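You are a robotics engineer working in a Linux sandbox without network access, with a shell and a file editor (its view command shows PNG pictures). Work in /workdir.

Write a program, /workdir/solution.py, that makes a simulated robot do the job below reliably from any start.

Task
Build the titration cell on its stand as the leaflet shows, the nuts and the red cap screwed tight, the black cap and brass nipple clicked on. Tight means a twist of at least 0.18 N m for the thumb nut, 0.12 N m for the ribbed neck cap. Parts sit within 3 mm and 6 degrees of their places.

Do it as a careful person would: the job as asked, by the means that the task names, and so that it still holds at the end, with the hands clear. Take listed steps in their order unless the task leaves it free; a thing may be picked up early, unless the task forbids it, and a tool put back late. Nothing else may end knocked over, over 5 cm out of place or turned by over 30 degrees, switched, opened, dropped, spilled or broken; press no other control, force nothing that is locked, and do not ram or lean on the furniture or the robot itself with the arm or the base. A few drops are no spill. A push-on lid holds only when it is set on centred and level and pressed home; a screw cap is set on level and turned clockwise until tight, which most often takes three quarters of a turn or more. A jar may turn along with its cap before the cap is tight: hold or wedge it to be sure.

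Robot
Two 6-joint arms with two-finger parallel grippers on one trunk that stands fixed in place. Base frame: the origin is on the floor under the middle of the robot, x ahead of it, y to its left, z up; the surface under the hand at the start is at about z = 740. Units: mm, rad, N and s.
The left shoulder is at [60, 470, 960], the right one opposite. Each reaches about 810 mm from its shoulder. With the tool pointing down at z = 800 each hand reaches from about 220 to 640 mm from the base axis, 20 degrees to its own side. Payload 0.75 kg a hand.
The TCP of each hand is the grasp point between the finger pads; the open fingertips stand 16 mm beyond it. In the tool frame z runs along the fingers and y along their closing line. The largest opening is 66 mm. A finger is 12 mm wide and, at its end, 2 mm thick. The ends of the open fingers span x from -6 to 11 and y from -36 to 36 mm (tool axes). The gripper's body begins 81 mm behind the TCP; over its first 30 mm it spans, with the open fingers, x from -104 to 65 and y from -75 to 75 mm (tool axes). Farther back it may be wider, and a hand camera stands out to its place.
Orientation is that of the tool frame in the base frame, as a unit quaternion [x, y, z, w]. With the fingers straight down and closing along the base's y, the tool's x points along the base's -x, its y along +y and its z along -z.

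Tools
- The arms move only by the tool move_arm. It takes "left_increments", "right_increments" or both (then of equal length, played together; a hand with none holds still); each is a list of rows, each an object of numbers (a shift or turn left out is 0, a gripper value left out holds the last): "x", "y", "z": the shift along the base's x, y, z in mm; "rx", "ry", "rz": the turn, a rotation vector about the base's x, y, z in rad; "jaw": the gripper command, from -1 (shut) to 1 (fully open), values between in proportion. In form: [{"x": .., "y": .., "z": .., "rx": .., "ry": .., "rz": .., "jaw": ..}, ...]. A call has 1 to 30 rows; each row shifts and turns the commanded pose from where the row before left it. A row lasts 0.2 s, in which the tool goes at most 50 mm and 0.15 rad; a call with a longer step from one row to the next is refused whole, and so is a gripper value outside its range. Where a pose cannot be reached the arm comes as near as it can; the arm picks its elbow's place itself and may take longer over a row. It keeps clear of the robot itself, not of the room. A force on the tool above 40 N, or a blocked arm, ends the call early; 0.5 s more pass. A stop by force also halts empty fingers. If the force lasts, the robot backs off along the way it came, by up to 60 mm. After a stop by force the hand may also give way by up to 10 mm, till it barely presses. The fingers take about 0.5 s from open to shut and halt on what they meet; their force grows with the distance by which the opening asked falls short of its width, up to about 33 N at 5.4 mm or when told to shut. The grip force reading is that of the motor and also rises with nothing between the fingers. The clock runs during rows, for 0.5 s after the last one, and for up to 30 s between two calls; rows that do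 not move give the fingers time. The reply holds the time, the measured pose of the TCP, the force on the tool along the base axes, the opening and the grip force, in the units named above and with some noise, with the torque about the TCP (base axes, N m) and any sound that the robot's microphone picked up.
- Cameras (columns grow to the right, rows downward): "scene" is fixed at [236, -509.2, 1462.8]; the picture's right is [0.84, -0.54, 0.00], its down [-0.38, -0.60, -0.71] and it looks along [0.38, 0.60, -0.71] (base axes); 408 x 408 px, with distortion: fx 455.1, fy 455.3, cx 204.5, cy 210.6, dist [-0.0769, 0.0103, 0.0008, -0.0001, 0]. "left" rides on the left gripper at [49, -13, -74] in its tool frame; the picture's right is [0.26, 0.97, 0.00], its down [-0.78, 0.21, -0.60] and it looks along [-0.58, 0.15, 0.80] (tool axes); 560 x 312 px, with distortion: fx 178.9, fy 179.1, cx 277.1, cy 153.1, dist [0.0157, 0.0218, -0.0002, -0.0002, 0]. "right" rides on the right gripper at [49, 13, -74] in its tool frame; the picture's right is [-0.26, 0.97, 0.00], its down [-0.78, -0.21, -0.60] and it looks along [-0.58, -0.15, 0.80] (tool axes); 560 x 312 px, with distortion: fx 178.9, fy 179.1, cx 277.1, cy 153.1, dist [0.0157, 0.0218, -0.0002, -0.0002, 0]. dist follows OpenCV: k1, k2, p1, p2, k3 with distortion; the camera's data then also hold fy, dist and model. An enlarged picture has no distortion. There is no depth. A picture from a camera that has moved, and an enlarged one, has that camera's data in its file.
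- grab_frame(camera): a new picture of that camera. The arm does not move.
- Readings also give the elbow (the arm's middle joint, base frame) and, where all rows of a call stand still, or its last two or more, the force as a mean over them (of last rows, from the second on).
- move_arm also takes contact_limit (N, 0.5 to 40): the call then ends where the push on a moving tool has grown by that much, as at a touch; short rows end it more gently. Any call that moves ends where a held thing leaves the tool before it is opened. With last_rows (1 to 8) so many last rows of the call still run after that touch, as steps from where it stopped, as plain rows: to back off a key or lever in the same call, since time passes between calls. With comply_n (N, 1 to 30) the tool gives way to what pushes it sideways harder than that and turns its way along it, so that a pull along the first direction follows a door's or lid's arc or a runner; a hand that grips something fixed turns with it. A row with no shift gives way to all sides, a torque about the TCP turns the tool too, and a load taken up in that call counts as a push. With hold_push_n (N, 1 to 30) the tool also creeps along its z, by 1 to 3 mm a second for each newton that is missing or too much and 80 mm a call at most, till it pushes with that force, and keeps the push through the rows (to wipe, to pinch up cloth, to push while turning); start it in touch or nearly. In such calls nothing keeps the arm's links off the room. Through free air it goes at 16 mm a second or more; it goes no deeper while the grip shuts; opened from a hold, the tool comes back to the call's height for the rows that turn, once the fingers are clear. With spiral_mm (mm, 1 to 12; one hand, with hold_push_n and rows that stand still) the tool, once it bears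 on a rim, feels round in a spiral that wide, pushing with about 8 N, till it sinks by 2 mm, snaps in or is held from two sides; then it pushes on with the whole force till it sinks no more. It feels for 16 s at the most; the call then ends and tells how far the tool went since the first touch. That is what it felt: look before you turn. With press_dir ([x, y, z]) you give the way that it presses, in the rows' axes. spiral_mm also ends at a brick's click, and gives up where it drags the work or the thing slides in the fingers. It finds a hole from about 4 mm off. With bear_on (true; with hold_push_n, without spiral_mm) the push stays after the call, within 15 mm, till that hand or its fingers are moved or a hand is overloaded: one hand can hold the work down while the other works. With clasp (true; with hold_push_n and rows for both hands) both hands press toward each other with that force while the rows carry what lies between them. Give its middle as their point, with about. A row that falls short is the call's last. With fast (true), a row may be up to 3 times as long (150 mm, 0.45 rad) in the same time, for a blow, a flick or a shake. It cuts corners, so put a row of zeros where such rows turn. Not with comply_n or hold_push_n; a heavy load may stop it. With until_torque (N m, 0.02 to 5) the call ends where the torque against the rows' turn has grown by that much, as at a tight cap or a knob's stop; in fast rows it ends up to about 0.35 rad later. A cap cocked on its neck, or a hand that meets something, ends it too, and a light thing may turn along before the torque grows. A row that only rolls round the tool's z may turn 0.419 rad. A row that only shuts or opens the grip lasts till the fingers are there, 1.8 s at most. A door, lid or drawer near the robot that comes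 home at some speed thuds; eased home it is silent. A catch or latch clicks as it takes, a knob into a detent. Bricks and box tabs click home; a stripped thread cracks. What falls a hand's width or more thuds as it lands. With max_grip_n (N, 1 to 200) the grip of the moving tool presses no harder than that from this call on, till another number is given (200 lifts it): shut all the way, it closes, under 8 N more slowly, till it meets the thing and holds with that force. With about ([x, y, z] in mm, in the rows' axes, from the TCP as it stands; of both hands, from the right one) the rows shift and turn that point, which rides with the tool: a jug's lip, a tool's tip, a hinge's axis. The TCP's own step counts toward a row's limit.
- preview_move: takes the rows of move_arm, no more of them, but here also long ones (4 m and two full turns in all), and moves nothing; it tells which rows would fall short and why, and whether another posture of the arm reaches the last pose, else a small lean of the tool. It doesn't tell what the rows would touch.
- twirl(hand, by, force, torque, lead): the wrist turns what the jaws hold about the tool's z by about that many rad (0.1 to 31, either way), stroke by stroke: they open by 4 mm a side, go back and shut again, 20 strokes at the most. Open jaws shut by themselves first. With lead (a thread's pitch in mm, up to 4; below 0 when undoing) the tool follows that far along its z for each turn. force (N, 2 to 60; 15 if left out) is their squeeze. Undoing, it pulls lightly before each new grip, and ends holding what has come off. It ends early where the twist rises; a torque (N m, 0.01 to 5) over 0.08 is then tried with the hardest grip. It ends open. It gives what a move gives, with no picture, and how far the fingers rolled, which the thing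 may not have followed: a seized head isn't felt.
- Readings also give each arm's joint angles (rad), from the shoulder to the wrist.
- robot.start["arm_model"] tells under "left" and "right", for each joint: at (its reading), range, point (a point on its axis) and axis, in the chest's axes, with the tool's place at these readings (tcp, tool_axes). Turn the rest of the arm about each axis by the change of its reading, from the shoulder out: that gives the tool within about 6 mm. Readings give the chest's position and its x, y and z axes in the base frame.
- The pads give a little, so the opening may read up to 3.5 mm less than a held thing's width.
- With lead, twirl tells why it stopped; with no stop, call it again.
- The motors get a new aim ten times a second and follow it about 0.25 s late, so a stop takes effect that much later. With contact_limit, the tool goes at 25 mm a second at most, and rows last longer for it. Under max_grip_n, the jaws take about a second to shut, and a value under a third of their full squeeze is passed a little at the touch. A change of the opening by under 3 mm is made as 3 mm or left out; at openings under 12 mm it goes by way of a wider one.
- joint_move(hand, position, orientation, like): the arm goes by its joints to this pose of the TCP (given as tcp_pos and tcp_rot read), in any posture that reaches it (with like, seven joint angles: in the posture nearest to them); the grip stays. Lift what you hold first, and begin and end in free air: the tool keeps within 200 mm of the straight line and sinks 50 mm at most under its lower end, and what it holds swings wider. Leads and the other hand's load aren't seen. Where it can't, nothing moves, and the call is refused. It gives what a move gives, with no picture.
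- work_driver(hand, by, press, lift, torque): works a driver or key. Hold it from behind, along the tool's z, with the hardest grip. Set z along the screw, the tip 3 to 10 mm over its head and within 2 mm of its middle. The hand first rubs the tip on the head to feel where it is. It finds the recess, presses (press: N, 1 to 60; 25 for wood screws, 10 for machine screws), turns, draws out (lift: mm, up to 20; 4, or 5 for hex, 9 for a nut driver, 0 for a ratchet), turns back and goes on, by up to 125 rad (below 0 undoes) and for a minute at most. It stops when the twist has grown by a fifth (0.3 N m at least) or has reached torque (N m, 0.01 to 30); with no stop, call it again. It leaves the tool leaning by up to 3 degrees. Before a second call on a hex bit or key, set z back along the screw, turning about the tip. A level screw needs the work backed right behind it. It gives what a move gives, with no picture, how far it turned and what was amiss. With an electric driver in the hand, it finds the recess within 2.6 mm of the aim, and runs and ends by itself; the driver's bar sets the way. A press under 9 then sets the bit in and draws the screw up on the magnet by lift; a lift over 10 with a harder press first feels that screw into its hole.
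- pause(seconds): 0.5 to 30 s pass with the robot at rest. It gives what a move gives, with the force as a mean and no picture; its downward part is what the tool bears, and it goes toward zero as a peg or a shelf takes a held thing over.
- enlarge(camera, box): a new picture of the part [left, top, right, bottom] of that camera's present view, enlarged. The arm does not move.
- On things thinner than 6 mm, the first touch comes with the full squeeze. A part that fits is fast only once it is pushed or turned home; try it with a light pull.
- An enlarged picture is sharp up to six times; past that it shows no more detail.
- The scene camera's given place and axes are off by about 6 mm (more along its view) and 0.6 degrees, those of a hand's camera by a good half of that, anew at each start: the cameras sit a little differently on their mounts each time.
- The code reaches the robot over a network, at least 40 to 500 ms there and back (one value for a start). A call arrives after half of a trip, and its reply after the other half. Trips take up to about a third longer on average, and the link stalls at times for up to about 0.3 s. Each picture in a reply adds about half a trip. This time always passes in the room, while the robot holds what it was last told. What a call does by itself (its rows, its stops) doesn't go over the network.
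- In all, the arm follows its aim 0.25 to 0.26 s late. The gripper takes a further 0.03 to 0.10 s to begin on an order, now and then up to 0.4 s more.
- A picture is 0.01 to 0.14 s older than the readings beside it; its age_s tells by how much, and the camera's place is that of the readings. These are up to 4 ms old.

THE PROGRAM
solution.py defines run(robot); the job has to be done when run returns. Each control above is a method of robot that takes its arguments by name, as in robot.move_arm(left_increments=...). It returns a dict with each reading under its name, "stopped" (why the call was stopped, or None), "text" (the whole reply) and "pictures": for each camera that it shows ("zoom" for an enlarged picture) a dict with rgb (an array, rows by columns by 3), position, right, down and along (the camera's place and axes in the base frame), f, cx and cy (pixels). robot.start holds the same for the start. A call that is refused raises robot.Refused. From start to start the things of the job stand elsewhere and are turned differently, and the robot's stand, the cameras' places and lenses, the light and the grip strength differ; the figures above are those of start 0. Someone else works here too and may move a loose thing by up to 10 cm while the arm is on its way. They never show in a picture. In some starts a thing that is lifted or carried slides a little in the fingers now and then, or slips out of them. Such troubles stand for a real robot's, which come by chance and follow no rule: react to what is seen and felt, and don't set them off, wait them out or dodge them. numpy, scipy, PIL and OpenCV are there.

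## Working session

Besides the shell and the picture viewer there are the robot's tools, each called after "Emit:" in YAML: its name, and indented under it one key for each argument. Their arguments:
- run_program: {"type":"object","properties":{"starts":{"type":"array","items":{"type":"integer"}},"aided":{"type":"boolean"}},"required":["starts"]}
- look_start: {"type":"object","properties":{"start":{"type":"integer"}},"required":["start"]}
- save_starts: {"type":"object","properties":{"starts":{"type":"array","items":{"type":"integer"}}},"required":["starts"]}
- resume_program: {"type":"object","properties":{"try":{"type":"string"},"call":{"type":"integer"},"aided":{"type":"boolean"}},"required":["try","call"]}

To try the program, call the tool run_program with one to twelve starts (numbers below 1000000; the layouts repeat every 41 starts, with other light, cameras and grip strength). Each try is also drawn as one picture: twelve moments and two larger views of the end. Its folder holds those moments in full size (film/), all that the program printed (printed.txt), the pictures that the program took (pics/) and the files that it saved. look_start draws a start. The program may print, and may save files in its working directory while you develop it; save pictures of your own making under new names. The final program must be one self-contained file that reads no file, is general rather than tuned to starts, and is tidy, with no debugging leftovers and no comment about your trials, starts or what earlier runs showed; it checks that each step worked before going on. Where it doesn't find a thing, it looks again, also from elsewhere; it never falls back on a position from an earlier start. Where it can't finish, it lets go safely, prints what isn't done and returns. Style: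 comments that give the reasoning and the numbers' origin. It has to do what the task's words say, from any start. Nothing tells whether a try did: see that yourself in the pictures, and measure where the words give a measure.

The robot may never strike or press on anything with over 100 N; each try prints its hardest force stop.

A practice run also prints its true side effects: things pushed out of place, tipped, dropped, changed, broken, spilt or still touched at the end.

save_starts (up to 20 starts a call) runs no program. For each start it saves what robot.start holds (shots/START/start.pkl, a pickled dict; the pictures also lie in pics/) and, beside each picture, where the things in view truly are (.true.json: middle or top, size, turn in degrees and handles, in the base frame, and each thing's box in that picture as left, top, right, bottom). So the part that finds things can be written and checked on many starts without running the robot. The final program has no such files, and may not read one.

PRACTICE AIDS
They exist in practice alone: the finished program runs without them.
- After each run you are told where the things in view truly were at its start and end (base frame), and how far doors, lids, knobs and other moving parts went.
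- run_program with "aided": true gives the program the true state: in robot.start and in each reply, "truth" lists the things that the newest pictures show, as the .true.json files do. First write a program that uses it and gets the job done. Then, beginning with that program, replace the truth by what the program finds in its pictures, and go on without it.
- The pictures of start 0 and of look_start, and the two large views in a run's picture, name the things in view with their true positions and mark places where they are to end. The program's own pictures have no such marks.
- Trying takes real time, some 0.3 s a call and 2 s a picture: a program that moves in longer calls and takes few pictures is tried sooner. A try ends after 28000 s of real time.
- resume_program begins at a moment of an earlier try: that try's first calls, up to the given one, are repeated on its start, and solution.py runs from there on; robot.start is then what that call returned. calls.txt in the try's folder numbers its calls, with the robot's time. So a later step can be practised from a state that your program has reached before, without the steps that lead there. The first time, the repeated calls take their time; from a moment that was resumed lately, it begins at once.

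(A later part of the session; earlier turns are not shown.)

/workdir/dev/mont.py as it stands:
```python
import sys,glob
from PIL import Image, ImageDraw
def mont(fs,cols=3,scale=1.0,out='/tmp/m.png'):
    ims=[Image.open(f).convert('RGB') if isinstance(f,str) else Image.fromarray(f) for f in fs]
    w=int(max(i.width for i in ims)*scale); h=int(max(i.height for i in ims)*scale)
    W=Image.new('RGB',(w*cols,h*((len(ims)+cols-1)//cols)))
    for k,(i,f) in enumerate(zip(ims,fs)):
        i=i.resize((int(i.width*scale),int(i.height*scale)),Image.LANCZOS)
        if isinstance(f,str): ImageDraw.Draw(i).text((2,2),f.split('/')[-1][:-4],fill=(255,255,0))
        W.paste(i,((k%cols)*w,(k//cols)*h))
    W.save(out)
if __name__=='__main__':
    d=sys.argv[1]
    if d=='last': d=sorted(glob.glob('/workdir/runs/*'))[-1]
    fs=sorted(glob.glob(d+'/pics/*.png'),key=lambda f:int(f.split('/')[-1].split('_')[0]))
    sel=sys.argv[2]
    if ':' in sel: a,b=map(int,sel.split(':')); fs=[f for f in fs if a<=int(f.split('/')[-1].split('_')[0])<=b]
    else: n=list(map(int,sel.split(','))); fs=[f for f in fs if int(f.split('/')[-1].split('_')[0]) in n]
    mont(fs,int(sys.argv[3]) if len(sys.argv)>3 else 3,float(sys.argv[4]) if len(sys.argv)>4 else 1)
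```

```bash
cd /workdir && cat src/80_skills.py
```

```text
# ----------------------------------------------------------------------------
# Planning: which hand takes a part, how, and by way of which place.
# ----------------------------------------------------------------------------

def on_bench(kind, place, R, keyed=False):
    """Seats on the bench top. A round thing on its side gets two, as a hand may have it by either half."""
    at = np.r_[place[:2] - R[:2] @ kind.skin.mean(0), TABLE - (kind.skin @ R[2]).min()]
    return [Seat(None, at, 4, R @ rz(half), keyed) for half in (0, np.pi)[:1 + (lean(R) > 0.3)]]


def squared(kind, hand):
    """The same hold on a round thing, but with its y along the fingers' closing line."""
    return hand if kind.keyed else compose((np.zeros(3), rz(np.pi / 2 - bearing(hand[1][:, 1]))), hand)


def overhang(grip, R):
    """How far the fingers travel along their own line, in and out, at a ring that does
    not lie level. Moving straight up or down, the inner one would catch its upper half."""
    return 25 if grip.wall and abs(R[2, 2]) < 0.94 else 0


# A way to bring a thing to a seat; `hand` is the hand's pose in the thing's axes. Its ease is 12 at best.
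Way = collections.namedtuple("Way", "ease arm hand seat")
NO_WAY = Way(-25.0, None, None, None)


class Planner(Finder):
    TILTS = np.array([0, 10, 20, 28, 35, 41, 46, 51, 57]) * DEG
    SWINGS = np.array([0, 12, -12, 25, -25, 40, -40, 55, -55, 75, -75]) * DEG

    def ease(self, room, pose, gap, rise):
        """How good a place for the hand, and the way up from it, is: clearance up to 6 mm,
        less strain. The fingers' model is on the stout side and may just graze something."""
        postures, spare = [room.arm.solve(*raised(pose, height)) for height in (0, rise / 2, rise)], 6.0
        strain = max(map(room.arm.strain, postures))
        for q in postures:
            if strain == np.inf or (spare := room.left(q, gap, spare)) < -0.3:
                return -np.inf
        return min(spare, 8 * spare - 7) - strain

    def grasps(self, arm, thing, grip, tilt, rise):
        """Ways to take a thing at this tilt, the easiest first: their ease, and the hand."""
        room, pose = Room(self, arm, skip=[] if thing.kind.keyed else [thing], alone=True), thing.pose()
        ahead, axis, ways = bearing(thing.point(*grip.at, 0) - arm.shoulder), pose[1][:, 2], []
        turns = [(ahead + swung, tilt, 0) for swung in self.SWINGS]
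        if abs(axis[2]) < 0.94:
            # What lies or leans is taken across its axis; a ring also higher up on its rim.
            turns = itertools.product((bearing(axis), bearing(-axis)), {tilt, -tilt},
                                      (0, 0.6, -0.6) if grip.wall else (0,))
        floor = pose[0][2] + (thing.kind.skin @ pose[1][2]).min()
        for azimuth, slant, clock in turns:
            R = turn(clock * axis) @ tool(azimuth, slant)
            for place in grip.places(pose[1].T @ R):
                # The fingertips stay 1.2 mm over what the thing rests on.
                p = thing.point(*place)
                p += R[:, 2] * max(floor + 1.2 + 5 * norm(R[:2, 2]) - (p + R @ [3.5, 0, 16])[2], 0) / R[2, 2]
                ease = self.ease(room, (p, R), grip.width + 10, rise)
                ways.append((ease - 0.5 * abs(wrap(azimuth - ahead)) - abs(clock), compose(inverse(pose), (p, R))))
        return sorted(ways, key=lambda way: -way[0])

    def setting(self, arm, thing, seat, hand):
        """The ease of the best turn of a thing in its seat for a hand that holds it so, and that turn."""
        room = Room(self, arm, skip=[thing], alone=True, berth=0 if seat.base else 12)
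        pose, hand = seat.pose(), squared(thing.kind, hand)
        ahead = bearing(pose[0] - arm.shoulder) - bearing(pose[1] @ hand[1][:, 1]) + np.pi / 2
        swings = [wrap(-ahead)] if seat.keyed else self.SWINGS if seat.base else np.arange(-165, 170, 15) * DEG
        # On the bench, or if the grip has come out low, the fingertips may land first, by up to 4 mm.
        hover = 4 if thing.parent is arm or not seat.base else 0
        poses = {swung: raised(compose(seat.pose(ahead + swung), hand), hover) for swung in swings}
        return max((self.ease(room, pose, thing.kind.grip.width + seat.play, seat.entry + 25) - 0.5 * abs(swung),
                    ahead + swung) for swung, pose in poses.items())

    def plan(self, thing, seats):
        """The way that suits both the taking and the setting best."""
        kind, best = thing.kind, NO_WAY
        if thing.parent in self.arms:
            holds = [(6.0, thing.parent, inverse((thing.p, thing.R)))]
        else:
            # A wide thing, held off its middle, turns in a tilted grip more readily.
            holds = [(ease - (8 if kind.radius > 30 else 2) * tilt, arm, hand)
                     for arm, tilt in itertools.product(self.arms, self.TILTS) for ease, hand in
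                     self.grasps(arm, thing, kind.grip, tilt, 30 - kind.foot)[:None if kind.keyed else 4]]
        for (ease, arm, hand), seat in itertools.product(sorted(holds, key=lambda hold: -hold[0]), seats):
            if ease + 6 > best.ease:
                way = Way(ease + self.setting(arm, thing, seat, hand)[0], arm, hand, seat)
                best = max(best, way, key=lambda way: way.ease)
        return best

    def effort(self, p, tilt):
        """For each arm, the strain of a hand at this point."""
        return np.array([min(arm.strain(arm.solve(p, tool(bearing(p - arm.shoulder), tilt))), 100)
                         for arm in self.arms])

    def free_places(self, thing, ends, avoid=()):
        """Places on the bench with some 45 mm of room round the thing, the best first: two
        for each choice of the hands that take it from, or bring it to, the ends."""
        bodies, room = [t.body() for t in self.things if t is not thing] + list(avoid), thing.body().size + 45
        grid = np.array([[x, y, TABLE + 5] for x in range(290, 600, 20) for y in range(-280, 480, 20)])
        free = np.array([min(body.clearance(p[None], room) for body in bodies) - room for p in grid])
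        here = np.array([self.effort(p + 20 * EZ, 0) for p in grid])
        there = [np.min([self.effort(end + 30 * EZ, tilt) + 6 * tilt for tilt in self.TILTS], 0) for end in ends]
        places = []
        for hands in itertools.product((0, 1), repeat=len(ends)):
            worth = free - 0.02 * norm(grid - ends[0]) - 2 * sum(here[:, i] + e[i] for i, e in zip(hands, there))
            for handicap in (0, 10):
                places.append((worth.max() - handicap, grid[worth.argmax()]))
                worth[norm(grid - places[-1][1]) < 50] = -np.inf
        return [p for worth, p in sorted(places, key=lambda place: -place[0]) if worth > -100]

    def detour(self, thing, seats):
        """The best two ways, to a place on the bench and on from there to one of the seats."""
        kind, now, best = thing.kind, (thing.parent, thing.p, thing.R), (NO_WAY, NO_WAY)
        turns = [(rz(heading * DEG) @ rest, lean(rest) > 1) for rest in kind.rests() if lean(rest) < 2.2
                 for heading in range(0, 360, 30 if lean(rest) > 1 else 360)]
        for place in self.free_places(thing, [thing.pose()[0], seats[0].pose()[0]]):
            for R, keyed in turns:
                first = self.plan(thing, on_bench(kind, place, R, keyed))
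                if first.arm:
                    # Supposing it lay there:
                    spin = self.setting(first.arm, thing, first.seat, first.hand)[1]
                    thing.parent, (thing.p, thing.R) = None, first.seat.pose(spin)
                    best = max(best, (first, self.plan(thing, seats)), key=lambda ways: sum(w.ease for w in ways))
                    thing.parent, thing.p, thing.R = now
            if min(way.ease for way in best) > -2:
                break
        return best


# ----------------------------------------------------------------------------
# Handling: taking a part, and setting it into its seat.
# ----------------------------------------------------------------------------

class Hands(Planner):
    # How far a thing may have slid between the pads: along them, and turning about the closing line.
    SLIDE = np.array([2.5, 0.1, 3.5, 0.005, 0.03, 0.005])

    def steer(self, arm, goal, step=4.0, **options):
        """Straight to the goal. Returns by how much the hand has missed it."""
        path = arm.line(arm.pose(), goal, step)
        if path is None:
            raise Hitch("the %s hand cannot reach its goal" % arm.side)
        arm.follow(path, **options)
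        return arm.pose()[0] - goal[0]

    def sink(self, arm, goal, heights, within):
        """Steps down through these heights over the goal. A joint that turns back
        crosses its friction and misses by some mm, so a hand that is not within
        so many mm sideways rises and comes down anew."""
        for _ in range(4):
            for height in heights:
                miss = self.steer(arm, raised(goal, height), 6)
                self.log("   sink %.1f" % height, miss, arm.force)
            if norm(miss[:2]) < within:
                break
            within, heights = 1.2 * within, heights[-1] + np.array([14, 7, 3, 0])

    def reach(self, arm, goal, within):
        """Sinks onto the goal; the last 3 mm go by halves, as the joints move in jerks."""
        self.sink(arm, goal, (12, 7, 3), within)
        for share in (0.35, 0, 0, 0):
            high = arm.pose()[0][2] - goal[0][2]
            if high > 0.8:
                self.steer(arm, raised(goal, share * high))

    def rise(self, arm, height):
        self.steer(arm, raised(arm.pose(), height), 6, learn=0.3)

    def see(self, camera, thing, *others, least=0.4):
        return self.fit(camera.shoot(thing.body().corners, 10), thing, *others, least=least)

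    def expect(self, camera, thing):
        if not self.see(camera, thing):
            raise Hitch("it is not where it was")

    def grasp(self, arm, thing, grip, hand):
        """Brings the fingers down round the thing and shuts them."""
        self.park(arm.other)
        rise, run_in = min(max(thing.kind.top - grip.band[0] + 25, 40), 60), overhang(grip, thing.pose()[1])
        hand = backed(hand, run_in)
        while rise > 25 and arm.solve(*raised(compose(thing.pose(), hand), rise)) is None:
            rise -= 8
        self.go(arm, arm.solve(*raised(compose(thing.pose(), hand), rise)), jaw=grip.width + 10)
        # A light tray or rack slides a little whenever a part is taken from it.
        root = thing.supports()[-1]
        root.loosen([2, 2, 0, 0, 0, 0.02 * root.kind.keyed])
        self.expect(arm.camera, thing)
        self.steer(arm, raised(compose(thing.pose(), hand), 20), 8)
        self.expect(arm.camera, thing)
        goal = compose(thing.pose(), hand)
        self.reach(arm, goal, 2.5)
        if run_in:
            self.steer(arm, backed(goal, -run_in))
        arm.jaw(0)
        self.log("grasped", thing.name, arm.gap, grip.width, arm.pose()[0] - goal[0], arm.force)
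        if not max(grip.width - 4.5, 0.5) < arm.gap < grip.width + 3:
            arm.jaw(grip.width + 10)
            raise Hitch("the fingers missed it")
        arm.held = arm.gap

    def take(self, thing, way):
        """Lifts a thing clear of a pocket, a hole or its seat, and of low things near it."""
        arm, kind = way.arm, thing.kind
        if thing.parent is arm:
            return
        lift = max(28 - kind.foot * (lean(thing.pose()[1]) < 1), (way.seat.entry + 12) * (thing.parent is way.seat.base))
        self.grasp(arm, thing, kind.grip, way.hand)
        thing.hand_to(arm, [1, 0.3, 1, 0.015, 0.03, 0.015])
        # The pads have drawn it to the middle between them, and square to them.
        local = np.r_[kind.grip.at, kind.grip.band[0] + 4]
        held, R = thing.p + thing.R @ local, swing(thing.R[:, 2], unit(thing.R[:, 2] * [1, 0, 1])) @ thing.R
        held[1] = np.sign(held[1]) * kind.grip.wall
        thing.p, thing.R = inverse(squared(kind, inverse((held - R @ local, R))))
        self.rise(arm, lift)
        self.log("lifted", arm.gap, arm.force)

    def refit(self, arm, thing):
        """Seeks a held thing that has turned between the pads. True if it is found."""
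        pads = np.array([3.5, 0, 11])
        guesses = [(arm, pads + ry(a) @ (thing.p - pads), ry(a) @ thing.R) for a in np.arange(-90, 91, 10) * DEG]
        view = arm.camera.shoot(arm.point(*pads)[None], thing.body().size + 20)
        found = self.try_out(view, thing, guesses, [3.5, 0.3, 4.5, 0.01, 0.08, 0.01])
        if not found:
            thing.put(*guesses[len(guesses) // 2], self.SLIDE)
        return found

    def hand_for(self, thing, seat, spin, height):
        """The hand's pose that has the held thing so high over its seat."""
        return compose(raised(seat.pose(spin), height), inverse((thing.p, thing.R)))

    def measure(self, arm, thing, seat, spread):
        """Fits the seat's parts and the held thing in both hands' cameras."""
        chain = seat.base.supports()
        chain[-1].loosen([0.4, 0.4, 0, 0, 0, 0.004])
        thing.loosen(spread)
        around = np.array([thing.point(0, 0, thing.kind.foot - 8), thing.point(0, 0, min(thing.kind.top, 20))])
        seat_seen = thing_seen = False
        for camera in (arm.other.camera, arm.camera):
            view = camera.shoot(around, thing.kind.radius + 20)
            placed = self.fit(view, *chain, judged=len(chain))
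            seat_seen |= placed
            # Without the seat, an error of the other arm would be laid on the thing.
            thing_seen |= (placed or camera is arm.camera) and self.fit(view, thing)
        if not (seat_seen and thing_seen):
            raise Hitch("it has slid in the fingers" if seat_seen else "its seat is not where it was")

    def line_up(self, arm, thing, seat):
        """Holds the thing just over its seat, measured from two sides. Returns its turn."""
        spin = self.setting(arm, thing, seat, inverse((thing.p, thing.R)))[1]
        self.park(arm.other)
        self.go(arm, arm.solve(*self.hand_for(thing, seat, spin, seat.entry + 16)))
        mouth = seat.pose()[0] + (seat.entry + thing.kind.foot + 8) * EZ
        seated = arm.bodies(arm.solve(*self.hand_for(thing, seat, spin, 0)))
        self.vantage(arm.other, mouth, [thing.body(), seat.base.body()], thing.kind.radius + 22,
                     [mouth - arm.camera.pose()[0]], seated)
        self.measure(arm, thing, seat, self.SLIDE)
        return spin

    def lower(self, arm, thing, seat, spin, aside, press):
        """Feels its way down. Returns how high over its seat the thing stays."""
        def goal(height):
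            p, R = self.hand_for(thing, seat, spin, height)
            return p + aside, R

        self.sink(arm, goal(seat.entry), (10, 6.5, 3.5), 2.0)
        free, height = arm.force[2], seat.entry + 3.5
        above = thing.pose()[0][2] - seat.pose()[0][2]
        while True:
            careful = above > seat.entry - 6 or above < 7
            height = min(height, above) - 2.0 if careful else max(above - 16, 4)
            miss = self.steer(arm, goal(height), learn=0)
            above = thing.pose()[0][2] - seat.pose()[0][2]
            self.log("   lower %.1f %.1f" % (height, above), miss, arm.force)
            limit = 4.0 if above > seat.entry - 2.5 else press
            if arm.force[2] - free > limit or height < above - 2 - limit or above < -4:
                return above

    def insert(self, arm, thing, seat, spin, press):
        """Lowers the thing into its seat; where it lands on the rim, it rises, is
        measured anew and is tried a little to another side."""
        for attempt in range(14):
            # The tries go round by the golden angle, so that none is like an earlier one. Every
            # other one starts nearer to the hand, as a tilted hand yields outward when it touches.
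            aside = 0.7 * (attempt > 1) * rz(2.4 * attempt)[:, 0] - attempt % 2 * arm.pose()[1][:, 2] * [2, 2, 0]
            above = self.lower(arm, thing, seat, spin, aside, press)
            if above < seat.entry - 2.5:
                return above
            self.steer(arm, self.hand_for(thing, seat, spin, seat.entry + 13), learn=0.3)
            self.measure(arm, thing, seat, [0.5, 0.1, 1, 0.02, 0.03, 0.005])
        raise Hitch("it does not go into its place")

    def release(self, arm, thing, seat, spin, above=0.0):
        arm.jaw(thing.kind.grip.width + seat.play)
        thing.put(seat.base, seat.at + above * EZ, rz(spin) @ seat.R, [0.5, 0.5, 0.5, 0.01, 0.01, 0.01])
        if run_out := overhang(thing.kind.grip, seat.R):
            self.steer(arm, backed(arm.pose(), run_out))
        self.rise(arm, min(thing.kind.top - thing.kind.grip.band[0] + 20, 40))

    def shift(self, thing, way):
        """Brings a thing to a seat on the bench."""
        arm, seat = way.arm, way.seat
        self.take(thing, way)
        spin = self.setting(arm, thing, seat, inverse((thing.p, thing.R)))[1]
        self.go(arm, arm.solve(*self.hand_for(thing, seat, spin, 25)))
        thing.loosen(self.SLIDE)
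        self.see(arm.camera, thing)
        self.lower(arm, thing, seat, spin, np.zeros(3), 3.0)
        self.release(arm, thing, seat, spin)
        thing.put(None, thing.p, thing.R, lying_spread(thing.kind, thing.R))
        self.expect(arm.camera, thing)

    def put_down(self, thing, avoid=()):
        """Brings a thing to a free place on the bench. Where the hand cannot turn it
        to any side that it rests on, it is let go leaning on its foot."""
        places = self.free_places(thing, [thing.pose()[0]], avoid)
        for R in thing.kind.rests() + [ry(angle) for angle in (1.2, 0.8, 0.4, 0)]:
            way = self.plan(thing, [seat for place in places for seat in on_bench(thing.kind, place, R)])
            if way.arm:
                return self.shift(thing, way)
        raise Trouble("no hand can set the %s down" % thing.name)

    def fetch(self, thing, seats):
        """Takes a thing so that it can be set into one of the seats, if need be
        after setting it down elsewhere or on another side. Returns the way."""
        for _ in range(8):
            way = self.plan(thing, seats)
            first, second = self.detour(thing, seats) if way.ease < -5 else (NO_WAY, NO_WAY)
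            self.log("plan", thing.name, *[(round(w.ease), w.arm.side, round(lean(-w.hand[1]) / DEG)) for w in (way, first, second) if w.arm])
            if way.arm and min(first.ease, second.ease) < way.ease + 3:
                # Once it is in the hand, the plan is made anew for the hold as it has come out.
                if thing.parent is way.arm:
                    return way
                self.take(thing, way)
            elif first.arm:
                self.shift(thing, first)
            else:
                break
        raise Trouble("no hand can bring the %s to its place" % thing.name)

    def seated(self, thing, seat, cameras=(), within=1.5):
        """True if a thing sits level in its seat, no more than so many mm too high,
        as the cameras measure it or, with none given, as it was last seen."""
        if thing.parent is not seat.base:
            return False
        if cameras:
            thing.loosen([1, 1, 2, 0.04, 0.04, 0])
            # Seen along its axis, a cocked part looks as if it were seated; so all have to agree.
            if not all(self.see(camera, thing, *seat.base.supports()[:2], least=0.48) for camera in cameras):
                raise Hitch("it is not in its place")
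        off = thing.p - seat.at
        self.log("SEATED", thing.name, off, lean(thing.R) / DEG)
        if norm(off[:2]) > 2.5 or off[2] > within or lean(thing.R) > 5 * DEG:
            return False
        # It bears on its seat, unless a thread or a catch holds it up.
        thing.put(seat.base, thing.p - (within <= 1.5) * off[2] * EZ,
                  rz(bearing(thing.R[:, 0])), [0.3, 0.3, 0.15, 0.001, 0.001, 0.005 * thing.kind.keyed])
        return True

    def place(self, thing, seat, within=1.5, press=5.0):
        """Sets a thing into its seat, unless it is there. True if it then sits well."""
        if self.seated(thing, seat, (), within):
            return True
        arm = self.fetch(thing, [seat]).arm
        spin = self.line_up(arm, thing, seat)
        self.save(thing.name + " over")
        above = self.insert(arm, thing, seat, spin, press)
        self.release(arm, thing, seat, spin, np.clip(above, 0, within) if within > 1.5 else 0)
        return self.seated(thing, seat, [arm.other.camera, arm.camera], within)
```

```bash
cd /workdir && cat src/82_fasten.py src/20_parts.py; cat dev/go.py dev/off.py dev/drops.py
```

```text
# ----------------------------------------------------------------------------
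# Fastening: screwing tight and pressing home.
# ----------------------------------------------------------------------------

class Fitter(Hands):
    STROKE = 2.7      # the last joint turns to 3.05 rad either way

    def upright(self, arm, seat):
        """The pose of a hand that stands on the seat's axis, at the start of a
        stroke, with its tips 7.5 mm over the seat: clear of it, and on the
        part both before and after its way down the thread."""
        p = seat.pose()[0] + (7.5 + 16) * EZ
        q = arm.solve(p, tool(bearing(p - arm.shoulder), 0))
        if q is None:
            raise Trouble("the %s hand cannot stand over the thread" % arm.side)
        return arm.pose(np.r_[q[:5], -arm.sign * self.STROKE])

    def centre(self, arm, goal):
        """A hand that is some mm off the axis swings the part round in a circle, and the stand walks."""
        for _ in range(3):
            if norm((arm.pose()[0] - goal[0]) * [1, 1, 0.4]) > 2.3:
                self.steer(arm, raised(goal, 20), 6)
                self.reach(arm, goal, 1.5)
                arm.relax()
                self.log("  centred", arm.pose()[0] - goal[0])

    def twist(self, arm, torque):
        """Turns on in small steps. True once the mean of three readings, whose noise is
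        0.03 N m, shows the torque; False if the stroke ends or the grip slips first."""
        def felt(by):
            return arm.roll(arm.sign * arm.aim[5] + by, 0.1)[arm.side + "_torque"][2]

        reading, gap = felt(0), arm.gap
        while not (reading > torque - 0.03 and np.mean([reading, felt(0), felt(0)]) >= torque):
            self.log("   twist", reading, arm.force, arm.gap)
            if arm.sign * arm.aim[5] > self.STROKE + 0.15 or arm.gap < gap - 2:
                return False
            reading = felt(0.05)
        self.log("   twist", reading, arm.force, arm.gap)
        return True

    def stroke(self, arm, thing, height, torque):
        """Grips a part that stands so high on its thread, and turns it on. True if it is tight."""
        arm.jaw(0)
        if abs(arm.gap - thing.kind.grip.width) > 3:
            return False
        # A stop comes 0.35 s late, so the last two turns go slowly: at 0.07 rad
        # to a row the cap, which firms by 1.5 N m per rad, gains 0.18 N m meanwhile.
        snug = arm.roll(self.STROKE, 0.4 if height > 2.5 else 0.07, until_torque=0.1)["stopped"]
        self.log("  snug", arm.gap, arm.sign * arm.q[5], bool(snug))
        return bool(snug) and self.twist(arm, torque)

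    def screw_on(self, thing, seat, torque):
        """Sets a part on the start of its thread and turns it until it is tight."""
        if not self.place(thing, seat, seat.entry - 2.5):
            return False
        arm, stand = self.arms[self.effort(seat.pose()[0] + 25 * EZ, 0).argmin()], self.named["stand"]
        wide, tight = thing.kind.grip.width + 12, False
        self.park(arm.other)
        self.go(arm, arm.solve(*raised(self.upright(arm, seat), 36)), jaw=wide)
        # A nut takes about seven strokes and the cap three.
        for _ in range(14):
            stand.loosen([2, 2, 0, 0, 0, 0.015])
            thing.loosen([0, 0, 1.5, 0, 0, 0])
            if not self.see(arm.camera, thing, seat.base):
                raise Hitch("it is not where it was")
            goal, height = self.upright(arm, seat), thing.p[2] - seat.at[2]
            self.log("stroke", height, arm.pose()[0] - goal[0], arm.force, stand.p)
            if tight and height < 2.5:
                break
            self.centre(arm, goal)
            if tight:
                # Stiff while still high, it sits cocked; a stroke backward lets it drop level.
                arm.roll(self.STROKE, 0.4)
                arm.jaw(0)
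                arm.roll(-self.STROKE, 0.2)
            tight = not tight and self.stroke(arm, thing, height, torque)
            self.log("  turned", arm.gap, arm.sign * arm.q[5], tight)
            arm.jaw(wide)
            arm.roll(-self.STROKE, 0.4)
        self.rise(arm, 35)
        return tight and self.seated(thing, seat, [arm.camera], 2.5)

    def press(self, thing, grip):
        """Presses on a part with shut fingertips, as pads that only hold it by its
        sides slide before it snaps. Returns the arm."""
        _, arm, hand = max(((ease - 8 * tilt, arm, hand) for arm in self.arms for tilt in self.TILTS[:4]
                            for ease, hand in self.grasps(arm, thing, grip, tilt, 35)), key=lambda way: way[0])
        self.park(arm.other)
        self.go(arm, arm.solve(*raised(compose(thing.pose(), hand), 30)), jaw=16)
        thing.loosen([0.5, 0.5, 0, 0, 0, 0])
        self.expect(arm.camera, thing)
        goal = compose(thing.pose(), hand)
        self.sink(arm, goal, (16, 10, 6, 2.5), 1.2)
        arm.jaw(0)
        self.steer(arm, goal, learn=0)
        # The task gives 6 to 30 N for a push fit; the robot stops at 40. The
        # joints' friction takes up to half of the force that is asked for.
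        for force in range(2, 62, 4):
            if arm.snapped or arm.force[2] > 33 or arm.bear(arm.solve(*goal), force)["stopped"]:
                break
            self.log("   bear", force, arm.pose()[0] - goal[0], arm.force, arm.gap)
        arm.relax()
        arm.jaw(16)
        self.rise(arm, 30)
        return arm

    def click_on(self, thing, seat, grip):
        """Sets a part on its pin and presses it until it is heard to snap. Its catch
        takes anywhere in the last 2 mm, so the height alone does not tell."""
        if not any(arm.snapped for arm in self.arms):
            if not self.place(thing, seat, 4.0, 3.0):
                return False
        if not any(arm.snapped for arm in self.arms):
            self.seated(thing, seat, [self.press(thing, grip).camera], 4.0)
        return any(arm.snapped for arm in self.arms)


def skin(solid, step):
    """Points about `step` apart on a solid's surface."""
    found = []
    if isinstance(solid, Lathe):
        for corner, side in zip(solid.profile, solid.sides):
            for r, z in np.linspace(corner, corner + side, 2 + int(norm(side) / step))[1:]:
                a = np.linspace(0, 2 * np.pi, 1 + int(2 * np.pi * r / step), endpoint=False)
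                found.append(solid.at + np.c_[r * np.cos(a), r * np.sin(a), z + 0 * a])
        return np.vstack(found)
    for triangle in solid.corners[solid.mesh.simplices]:
        n = 1 + int(2 * norm(triangle - triangle[[1, 2, 0]]).max() / step)
        found.append(np.array([(i, j, n - i - j) for i in range(n + 1) for j in range(n + 1 - i)]) / n @ triangle)
    P = np.vstack(found)
    return np.vstack([solid.corners, P[np.unique((P // step).astype(int), axis=0, return_index=True)[1]]])


# ----------------------------------------------------------------------------
# The parts. Their sizes were measured by fitting outlines to enlarged pictures.
# A part's origin lies on its axis, in the face that bears it when it is fitted.
# ----------------------------------------------------------------------------

TABLE = 740.0


class Grip:
    """Where the fingers take a thing.

    band: the heights between which they may hold it.  width: its thickness there.
    at: the upright line that they close on.  wall: or the radius of a wall round
    that line.
    """

    def __init__(self, band, width, at=(0, 0), wall=0.0):
        self.band, self.width, self.at, self.wall = band, width, at, wall

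    def places(self, R):
        """For a hand turned so in the thing's axes, where it has the middle of its
        pads (x = 3.5) on the line and their lowest corner at the foot of the band.
        The tips go well past the line; short of it they squeeze a round thing out."""
        low, high = self.band
        middle, past, cos, sin = (low + min(high, low + 16)) / 2, 8, -R[2, 2], norm(R[:2, 2])
        if self.wall and abs(cos) < 0.6:
            return []      # the rest of the wall is in the inner finger's way
        if cos > 0.5:
            past = max((middle - low - 5 * sin) / cos, 4.5)
            middle = low + 5 * sin + past * cos
        return [[*self.at, middle] - R @ [3.5, y, 16 - past] for y in {self.wall, -self.wall}]


class Kind:
    """What is alike in all things of one sort.

    colour: what catches the eye on it, if anything does.  patch: the middle and
    radius of that, if it is not the whole.  keyed: its turn about z matters.
    bold: how strong its edges are against those of most things.
    """

    def __init__(self, solids, grip=None, colour=None, patch=None, keyed=False, bold=1.0):
        self.solids, self.grip, self.colour, self.keyed, self.bold = solids, grip, colour, keyed, bold
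        self.skin = np.vstack([skin(s, 3 + np.ptp(s.corners[:, 0]) / 30) for s in solids])
        self.foot, self.top = self.skin[:, 2].min(), self.skin[:, 2].max()
        self.radius = norm(self.skin[:, :2]).max()
        self.patch = np.array(patch or (0, 0, (self.foot + self.top) / 2, self.radius))

    def rests(self):
        """The turns in which it can lie on a level top: upright, on its side, upside
        down. On an end it stays only if it may lean by 11 degrees without toppling."""
        if self.keyed:
            return [np.eye(3)]
        outline = np.c_[norm(self.skin[:, :2]), self.skin[:, 2] - self.skin[:, 2].mean()].round(2)
        hull, faces = ConvexHull(np.vstack([outline, outline * [-1, 1]])), []
        for ends, (out, up, offset) in zip(hull.points[hull.simplices], hull.equations):
            along = ends @ [up, -out]
            faces.append((min(-along.min(), along.max()) / -offset, np.arctan2(out, -up)))
        side = max(face for face in faces if 1 < face[1] < 2.1)[1]
        ends = [abs(angle) for margin, angle in faces if margin > 0.2 and abs(np.sin(angle)) < 0.01]
        return [ry(angle) for angle in sorted([side, *ends])]

    def leans(self):
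        """First guesses for how it lies when it is propped up on something."""
        return [np.eye(3)] if self.keyed else [ry(angle * DEG) for angle in range(10, 180, 20)]


def tube(bore, outside, low, high, **options):
    return Lathe([(bore, low), (outside, low), (outside, high), (bore, high)], **options)


def rod(*outline, **options):
    """A solid through these (radius, height) corners, from the bottom up."""
    return Lathe([(0, outline[0][1]), *outline, (0, outline[-1][1])], **options)


def mark(radius, height, x, y):
    """A circle that shows on a face."""
    return Lathe([(0, height - 0.1), (radius, height), (0, height)], (x, y, 0), glass=True)


# Colours as View.tints measures them against the bench top.
BLACK, BLUE, BRASS = (0.05, -0.03, -0.42), (-0.39, 0.54, -0.3), (0.27, -0.72, -0.18)
GREEN, ORANGE, RED = (-0.65, -0.45, -0.33), (0.63, -1.0, -0.12), (1.05, 0.0, -0.25)
PALE_BLUE, YELLOW = (-0.19, 0.28, -0.16), (0.24, -1.22, -0.17)

PORTS = {"green": (-16.5, -16.5), "yellow": (16.5, 16.5), "blue": (-16.5, 16.5)}
NECK = (16.5, -16.5)
POSTS = ((-55, 0), (55, 0))

STAND = Kind([Block((-74.9, -64.8, 0), (74.9, 64.8, 40), rounding=3.8),
              Lathe([(26.53, 40), (33.8, 40), (33.8, 52), (28.45, 52), (26.53, 50)])]
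             + [rod((3.95, 40), (3.95, 144.7), (2.8, 147), at=(*at, 0)) for at in POSTS],
             Grip((43, 52), 7.3, wall=30.15), BLACK, (0, 0, 47, 40), keyed=True)
TRAY = Kind([Block((-105.4, -52.4, 0), (110, 47.9, 10))], None, PALE_BLUE, (0, 0, 10, 70), keyed=True)
RACK = Kind([Block((-105, -20, 78), (105, 20, 89.7)), Block((-105, -35, 0), (105, 35, 7)),
             Block((-105, -20, 7), (-97, 20, 78)), Block((97, -20, 7), (105, 20, 78))],
            None, YELLOW, (75, 0, 102, 12), keyed=True)      # its patch is the indicator in it
LEAFLET = Kind([Block((0, -211, 0), (3, 211, 303))], keyed=True)

HEAD = Kind([Block((-37, -37, 0), (37, 37, 14)), Block((37, -17, 0), (71, 17, 14)),
             Block((-71, -17, 0), (-37, 17, 14)), tube(5.3, 7.5, 14, 28, at=(*NECK, 0), plain=(0,))]
            + [mark(4.6, 14, *at) for at in POSTS]
            + [mark(r, 14, *at) for at in PORTS.values() for r in (8.63, 14.45)],
            Grip((16.5, 28), 15.5, at=NECK), YELLOW, (*PORTS["yellow"], 14, 18), keyed=True)
CUP = Kind([Lathe([(0, 0), (25, 0), (25, 16), (33, 28), (33, 74.6), (31, 74.6), (31, 29), (23, 17), (23, 3), (0, 3)],
                  glass=True, plain=(2, 3, 5, 6, 7, 8), lines=[(33, z) for z in (34.5, 46.5, 58.5)])],
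           Grip((62, 74.6), 3.5, wall=32), bold=0.85)
GASKET = Kind([Lathe([(35.2, -6), (37.4, -6), (37.4, 3.9), (30.2, 3.9), (30.2, 0), (35.2, 0)])],
              Grip((-2, 3.9), 7.2, wall=33.8), ORANGE, (0, 0, 0, 45), bold=1.2)
SPACER = Kind([Lathe([(4.4, 0), (8.92, 0), (8.92, 79.3), (6.2, 79.3), (4.4, 77)])], Grip((52, 75), 17.8),
              patch=(0, 0, 40, 24))
STIR_BAR = Kind([rod((2.2, 0), (3.85, 1.3), (4.45, 4), (4.45, 21), (3.85, 23.7), (2.2, 25), plain=(3, 4))],
                Grip((8, 17), 8.9), patch=(0, 0, 12.5, 9))
NUT = Kind([Lathe([(4.3, 0), (8.3, 0), (8.3, 4.9), (13.8, 4.9), (13.8, 15.7), (4.3, 15.7)])],
           Grip((3.5, 15.7), 27.6), BLACK)
SEPTUM = Kind([rod((4.8, -9.6), (4.8, 0), (7.55, 0), (7.55, 5.1))], Grip((0, 5.1), 15.1), bold=0.92)
RED_CAP = Kind([Lathe([(8.3, 0), (12.43, 0), (12.43, 19.9), (4.4, 19.9), (4.4, 17), (8.3, 17)])],
               Grip((6, 19.9), 24.8), RED)
SLEEVE = Kind([Lathe([(5.55, -12.5), (8.2, -12.5), (8.2, 0), (10.44, 0), (10.44, 8.5), (7.3, 8.5), (5.55, 6.5)])],
              Grip((1.5, 8.5), 20.9))
GAS_INLET = Kind([rod((8.86, 0), (8.86, 19.7), (3.96, 19.7), (3.96, 27), (3, 28)),
                  rod((2.5, -74), (2.5, -25), (4.8, -20), (4.8, 0))], Grip((6, 19.7), 17.7), GREEN, (0, 0, 10, 11))
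INDICATOR = Kind([rod((8.9, 0), (8.9, 23.8), (3.96, 23.8), (3.96, 31), (3, 32)),
                  rod((3, -72), (4.8, -70), (4.8, 0), glass=True)], Grip((8, 23.8), 17.8), YELLOW, (0, 0, 12, 11))
GENERATOR = Kind([Lathe([(0, 0), (9.41, 0), (9.41, 27), (6.22, 27), (5.04, 25.8), (5.04, 14), (0, 14)],
                        lines=[(9.41, 13.5)]),
                  rod((3, -74), (4.8, -72), (4.8, 0), glass=True)], Grip((10, 27), 18.8), BLUE, (0, 0, 13, 11))
NIPPLE = Kind([Lathe([(4.2, 0), (7.48, 0), (7.48, 12.7), (2.9, 12.7), (2.9, 20), (2.2, 25.1), (0, 25.1), (0, 9),
                      (4.2, 9)], plain=(4,), lines=[(7.48, 8.6)])], Grip((3, 12.7), 15), BRASS)
BLACK_CAP = Kind([Lathe([(4.2, 0), (7.97, 0), (7.97, 14.9), (6, 17), (0, 17), (0, 9), (4.2, 9)],
                        lines=[(7.97, 9.2)])], Grip((3.5, 14.9), 15.9), BLACK)
BEAD_TUBE = Kind([rod((4.6, -11), (4.6, 0), (9, 0), (10.5, 2.8), (10.5, 33), (8, 37.2), plain=(4, 5)),
                  tube(5.5, 8, 37.2, 47.3, glass=True)], Grip((14, 32), 21), patch=(0, 0, 18, 18))
STOPPER = Kind([rod((4.8, -10), (4.8, 0), (7.87, 0), (7.87, 11.2))], Grip((2, 11.2), 15.7))

# The tray's pockets, 55 mm apart and 6 deep, and the rack's holes, 50 mm apart.
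POCKETS = {"first sleeve": (SLEEVE, -82.5, -27.5), "second sleeve": (SLEEVE, -27.5, -27.5),
           "third sleeve": (SLEEVE, 27.5, -27.5), "septum": (SEPTUM, 82.5, -27.5),
           "first spacer": (SPACER, -82.5, 27.5), "second spacer": (SPACER, -27.5, 27.5),
           "stir bar": (STIR_BAR, 27.5, 27.5), "stopper": (STOPPER, 82.5, 27.5)}
HOLES = {"gas inlet": (GAS_INLET, -75), "generator": (GENERATOR, -25),
         "bead tube": (BEAD_TUBE, 25), "indicator": (INDICATOR, 75)}
# In the order of the search: what has been found is not taken for something smaller.
LOOSE = {"head": HEAD, "gasket": GASKET, "red cap": RED_CAP, "first nut": NUT, "second nut": NUT,
         "black cap": BLACK_CAP, "nipple": NIPPLE, "cup": CUP}

# The gripper in the tool's axes, carved from pictures of it. A finger's y
# counts from its inner face.
FINGER = Hull([(x, y, z) for z, xs, ys in (
    (16, (-1.5, 8.5), (0, 2)), (0, (-8, 12.5), (0, 8.5)), (-30, (-21, 22), (2, 22)),
    (-48, (-28, 30), (4, 25.5)), (-70, (-21, 22), (5, 27))) for x in xs for y in ys])
PALM = [Hull([(i * x, j * y, z) for x, y in ((22, 75), (38, 30)) for i in (1, -1) for j in (1, -1)
              for z in (-70, -106)]),
        Block((-38, -32, -200), (38, 32, -106), drawn=False),
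        Block((-104, -30, -150), (-38, 30, -92), drawn=False),
        Block((40, -24, -92), (63, 24, -68), drawn=False)]
FINGER_SKIN = np.vstack([(P := skin(FINGER, 2.5))[P[:, 2] > -5], (P := skin(FINGER, 6))[P[:, 2] <= -5]])
PALM_SKIN = np.vstack([skin(solid, 9) for solid in PALM])
LINK = rod((45, -45), (45, 345), drawn=False)
from harness import *
import traceback,glob,re
class Rig(Dev,Job):
    stop=None
    def save(s,name):
        Dev.save(s,name.replace(' ','_'))
        if name==s.stop: raise KeyboardInterrupt
    def work(s):
        if not hasattr(s,'done'): s.done=[]
        if not hasattr(s,'to_do'): s.to_do=[n for n in [*POCKETS,*LOOSE,*HOLES] if n not in s.done]
        if not s.done:
            s.survey(); s.done.append('survey'); s.save('survey')
        stand=s.named['stand']
        if 'stand' not in s.done:
            s.persist(stand,None,lambda: s.pull_near(stand)); s.done.append('stand'); s.save('stand')
        for step in s.steps():
            if step[1] not in s.done:
                s.fit_part(*step); s.done.append(step[1]); s.save(step[1])
        s.withdraw()
def homes(g):
    for t in g.named.values():
        if isinstance(t.home,tuple): t.home=Seat(*t.home,6 if t.home[0].name=='tray' else -t.kind.foot)
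def resume(robot,run,name):
    d=glob.glob('/workdir/runs/%s'%run)[0]; n=int(re.findall(r'SAVED %s call (\d+)'%name,open(d+'/log.txt').read())[-1])
    g=restore(d+'/state_%s.pkl'%name,robot,n)
    kinds={'stand':STAND,'tray':TRAY,'rack':RACK,'leaflet':LEAFLET,**LOOSE,**{k:v[0] for k,v in {**POCKETS,**HOLES}.items()}}
    for k,t in g.named.items(): t.kind=kinds[k]
    homes(g)
    return g
def go(robot,stop=None,state=None):
    if state: g=resume(robot,*state)
    else: g=Rig(Log(robot))
    g.stop=stop
    try: g.work(); print('ALL DONE')
    except KeyboardInterrupt: print('stopped after',stop)
    except Exception as e:
        g.log('FAILED',traceback.format_exc()); g.save('failed'); print('FAILED after',g.done[-1:],repr(e)); g.withdraw()
    g.log('cpu',time.process_time())
    return g
from go import *
class Null:
    start={}; Refused=OSError
def load(run,name):
    os.chdir('/tmp')
    d=glob.glob('/workdir/runs/%s'%run)[0]
    g=restore(d+'/state_%s.pkl'%name,Null())
    kinds={'stand':STAND,'tray':TRAY,'rack':RACK,'leaflet':LEAFLET,**LOOSE,**{k:v[0] for k,v in {**POCKETS,**HOLES}.items()}}
    for k,t in g.named.items(): t.kind=kinds[k]
    homes(g)
    g.log=lambda *a:print(*map(fmt,a))
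    return g
import kin
def pic(run,n):
    d='/workdir/runs/'+run; ns=[c[0] for c in kin.load(d) if c[1]=='enlarge']
    fs=sorted(glob.glob(d+'/pics/*_zoom.png'),key=lambda f:int(f.split('/')[-1].split('_')[0]))
    assert len(fs)==len(ns),(len(fs),len(ns))
    return cv2.imread(fs[ns.index(n)])
from go import *
import random
_send=Arm.send
def send(a,rows,**k):
    if getattr(a,'inject',False) and a.held and len(rows)>=7:
        a.inject=False; i=random.randrange(1,min(len(rows),30)-4)
        rows[i]['jaw']=float(2*(a.gap+10)/66-1); rows[i+3]['jaw']=-1.
        open('log.txt','a').write('%d INJECT row %d of %d\n'%(a.robot.n,i,len(rows)))
    return _send(a,rows,**k)
Arm.send=send
def arm_drops(names):
    names=list(names); _l=Hands.line_up
    def line_up(s,arm,thing,seat):
        if thing.name in names: names.remove(thing.name); arm.inject=True
        return _l(s,arm,thing,seat)
    Hands.line_up=line_up
```

```bash
cd /workdir && grep -n -E "blob tray|find tray|blob rack|find rack" runs/059_start60/log.txt | cut -c1-160 | head -70; for d in runs/05[129]_*; do echo $d $(grep -E "find (tray|rack)" $d/log.txt 2>/dev/null | awk '{printf "%s:%s ", $3,$4}'); done; cat dev/harness.py
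```

```text
35:70   blob tray 0.41 11 False 0.57 [ 432.  -182.5  740. ] 0.00
39:70   blob tray 0.37 12 False 0.40 [ 426.3 -186.7  740. ] 0.00
43:70   blob tray 0.34 13 False 0.43 [ 431.2 -183.8  740. ] 0.00
47:70   blob tray 0.15 7 False 0.11 [455.6 -65.1 740. ] 0.00
51:70   blob tray 0.15 10 False 0.22 [ 437.  -122.3  740. ] 0.00
55:70   blob tray 0.05 6 False 0.12 [ 433. -123.  740.] 0.00
59:72   blob tray 0.40 0 False 0.41 [ 426.7 -187.   740. ] 0.00
60:72 find tray 0.41 [ 426.7 -187.   740. ]
64:75   blob tray 0.14 0 False 0.14 [ 436.1 -124.7  740. ] 0.00
65:75 find tray 0.14 [ 436.1 -124.7  740. ]
69:77   blob tray 0.20 0 False 0.13 [446.8 -56.5 740. ] 0.00
70:77 find tray 0.13 [446.8 -56.5 740. ]
74:79   blob tray 0.07 0 False 0.15 [ 438.3 -121.7  740. ] 0.00
75:79 find tray 0.15 [ 438.3 -121.7  740. ]
79:82   blob tray 0.19 0 False 0.20 [ 437.8 -122.2  740. ] 0.00
80:82 find tray 0.20 [ 437.8 -122.2  740. ]
84:84   blob tray 0.41 0 False 0.58 [ 431.9 -182.4  740. ] 0.00
88:86   blob tray 0.40 0 False 0.42 [ 426.4 -187.2  740. ] 0.00
89:86 find tray 0.42 [ 426.4 -187.2  740. ]
90:89 find tray 0.00 None
91:91 find tray 0.00 None
92:93 find tray 0.00 None
93:96 find tray 0.00 None
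94:99 find tray 0.00 None
98:102   blob tray 0.38 0 False 0.48 [ 431.6 -183.3  740. ] 0.00
102:104   blob tray 0.40 0 False 0.40 [ 426.6 -187.1  740. ] 0.00
103:104 find tray 0.40 [ 426.6 -187.1  740. ]
107:106   blob tray 0.37 0 False 0.59 [ 431.3 -182.6  740. ] 0.00
111:108   blob tray 0.40 0 False 0.41 [ 426.5 -187.   740. ] 0.00
112:108 find tray 0.41 [ 426.5 -187.   740. ]
113:110 find tray 0.00 None
114:113 find tray 0.00 None
115:115 find tray 0.00 None
116:117 find tray 0.00 None
120:119   blob tray 0.19 0 False 0.13 [477.3 -66.6 740. ] 0.00
121:119 find tray 0.13 [477.3 -66.6 740. ]
125:119   blob rack 0.50 14 False 0.54 [ 603.7 -186.5  740. ] 0.00
129:119   blob rack 0.23 5 False 0.08 [362.7 420.  740. ] 0.00
133:119   blob rack 0.22 5 False 0.10 [284.7 250.2 740. ] 0.00
137:119   blob rack 0.22 0 False 0.18 [349.3 342.5 740. ] 0.00
141:119   blob rack 0.19 0 False 0.13 [346.7 434.7 740. ] 0.00
145:119   blob rack 0.18 0 False 0.13 [376.1 373.  740. ] 0.00
149:122   blob rack 0.50 0 False 0.63 [ 603.9 -186.5  740. ] 0.00
150:122 find rack 0.63 [ 603.9 -186.5  740. ]
runs/051_start42
runs/051_start44
runs/051_start46
runs/051_start48
runs/051_start50
runs/051_start53
runs/051_start55
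runs/051_start58
runs/052_start41 tray:0.67 rack:0.66
runs/052_start43 tray:0.66 rack:0.64
runs/052_start45 tray:0.65 rack:0.63
runs/052_start48 tray:0.61 rack:0.60
runs/052_start49 tray:0.64 rack:0.61
runs/052_start51 tray:0.61 rack:0.63
runs/052_start52 tray:0.62 rack:0.61
runs/052_start53 tray:0.65 rack:0.61
runs/052_start54 tray:0.64 rack:0.60
runs/052_start57 tray:0.64 rack:0.58
runs/059_start41 tray:0.67 rack:0.66
runs/059_start48 tray:0.61 rack:0.61
runs/059_start54 tray:0.63 rack:0.60
runs/059_start56 tray:0.61 rack:0.61
runs/059_start59 tray:0.66 rack:0.64
runs/059_start60 tray:0.41 tray:0.14 tray:0.13 tray:0.15 tray:0.20 tray:0.42 tray:0.00 tray:0.00 tray:0.00 tray:0.00 tray:0.00 tray:0.40 tray:0.41 tray:0.00 tray:0.00 tray:0.00 tray:0.00 tray:0.13 rack:0.63
runs/059_start83 tray:0.38 tray:0.16 tray:0.24 tray:0.18 tray:0.19 tray:0.39 tray:0.00 tray:0.00 tray:0.00 tray:0.00 tray:0.00 tray:0.62 rack:0.58
runs/059_start88 tray:0.64 rack:0.63
import sys,pickle,os,time
sys.path.insert(0,'/workdir/dev')
import core
from core import *
from kin import Log,truth
np.set_printoptions(precision=1,suppress=True,linewidth=200)
def fmt(a): return '%.2f'%a if isinstance(a,(float,np.floating)) else str(a)
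def overlay(view,fit,label):
    sc=1.25; im=cv2.resize(view.image.clip(0,255).astype(np.uint8),None,fx=sc,fy=sc,interpolation=cv2.INTER_CUBIC)
    for (P,T),col in zip(fit.outlines(fit.twist),[(255,0,255)]+[(0,255,0)]*30):
        for u in view.project(P): cv2.circle(im,tuple(np.round(((u+.5)*sc-.5)*16).astype(int)),12,col,-1,cv2.LINE_AA,4)
    cv2.putText(im,label,(3,im.shape[0]-6),0,.5,(255,255,0),1,cv2.LINE_AA); return im
class Dev:
    nfit=0
    def log(s,*a):
        with open('log.txt','a') as f: print('%d'%s.robot.n,*map(fmt,a),file=f)
    def save(s,name):
        r=s.robot; objs=[s,s.scene,*s.arms,*[a.camera for a in s.arms]]
        for o in objs: o.robot=None
        pickle.dump(s,open('state_%s.pkl'%name,'wb'))
        for o in objs: o.robot=r
        s.log('SAVED',name,'call',r.n)
def restore(path,robot,n=0):
    s=pickle.load(open(path,'rb')); r=Log(robot); r.n=n
    for o in [s,s.scene,*s.arms,*[a.camera for a in s.arms]]: o.robot=r
    for a in s.arms:
        if a.side+'_tcp_pos' in robot.start: a.note(robot.start)
    return s
_run=Fit.run
def run(f,*a,**k):
    t=time.time(); _run(f,*a,**k); r=f.view.camera.robot; Dev.nfit+=1; os.makedirs('fits',exist_ok=True)
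    label='%d.%d %s %s %s %s'%(r.n,Dev.nfit,f.view.camera.name,f.things[0].name,' '.join('%.2f'%x for x in f.support[:4]),f.count[:4])
    cv2.imwrite('fits/%04d_%03d.jpg'%(r.n,Dev.nfit),overlay(f.view,f,label)[...,::-1])
    with open('log.txt','a') as o: print(label,'d',f.twist[:3],f.twist[3:6]/DEG,'%.2fs'%(time.time()-t),file=o)
    return f
Fit.run=run

_call=Arm.call
def call(a,name,**k):
    r=_call(a,name,**k)
    if a.aim is not None and not r['stopped']:
        with open('loads.txt','a') as f: print(a.sign,*a.aim.round(5),*a.q.round(5),*r[a.side+'_ft_force'],*r[a.side+'_torque'],file=f)
    for l in r['text'].split('\n'):
        if not l.startswith(('left_','right_','chest','time_s','left joints','right joints')):
            with open('log.txt','a') as f: print(a.robot.n,'TEXT',l,file=f)
    return r
Arm.call=call
```

```bash
cd /workdir && ls dev; cat dev/fits.py | head -60; ls runs | sed 's/_.*//' | sort -u | tail -20
```

```text
__pycache__
aid.py
build.py
core.py
ctx.sh
dims.py
drops.py
fitdims.py
fits.py
go.py
grid.py
harness.py
hyst.py
kin.py
land.py
land2.py
live.py
loose.py
margins.py
mont.py
off.py
offl.py
parts.py
pv.py
rec.py
seatstat.py
slides.py
sm.py
sm.sh
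standtrack.py
stub.py
sub.py
sur.py
sv.py
tries.py
vis.py
import sys,glob
from mont import mont
d=sys.argv[1]
d=sorted(glob.glob('/workdir/runs/*'))[-1] if d=='last' else sorted(glob.glob('/workdir/runs/%s*'%d))[0]
fs=sorted(glob.glob(d+'/fits/*.jpg')); key=lambda f:int(f.split('/')[-1].split('_')[0])
sel=sys.argv[2]
if ':' in sel: a,b=map(int,sel.split(':')); fs=[f for f in fs if a<=key(f)<=b]
else: n=list(map(int,sel.split(','))); fs=[f for f in fs if key(f) in n]
import cv2
mont([cv2.imread(f)[...,::-1] for f in fs[:int(sys.argv[5]) if len(sys.argv)>5 else 16]],int(sys.argv[3]) if len(sys.argv)>3 else 3,float(sys.argv[4]) if len(sys.argv)>4 else .7)
043
044
045
046
047
048
049
050
051
052
053
054
055
056
057
058
059
060
061
062
```

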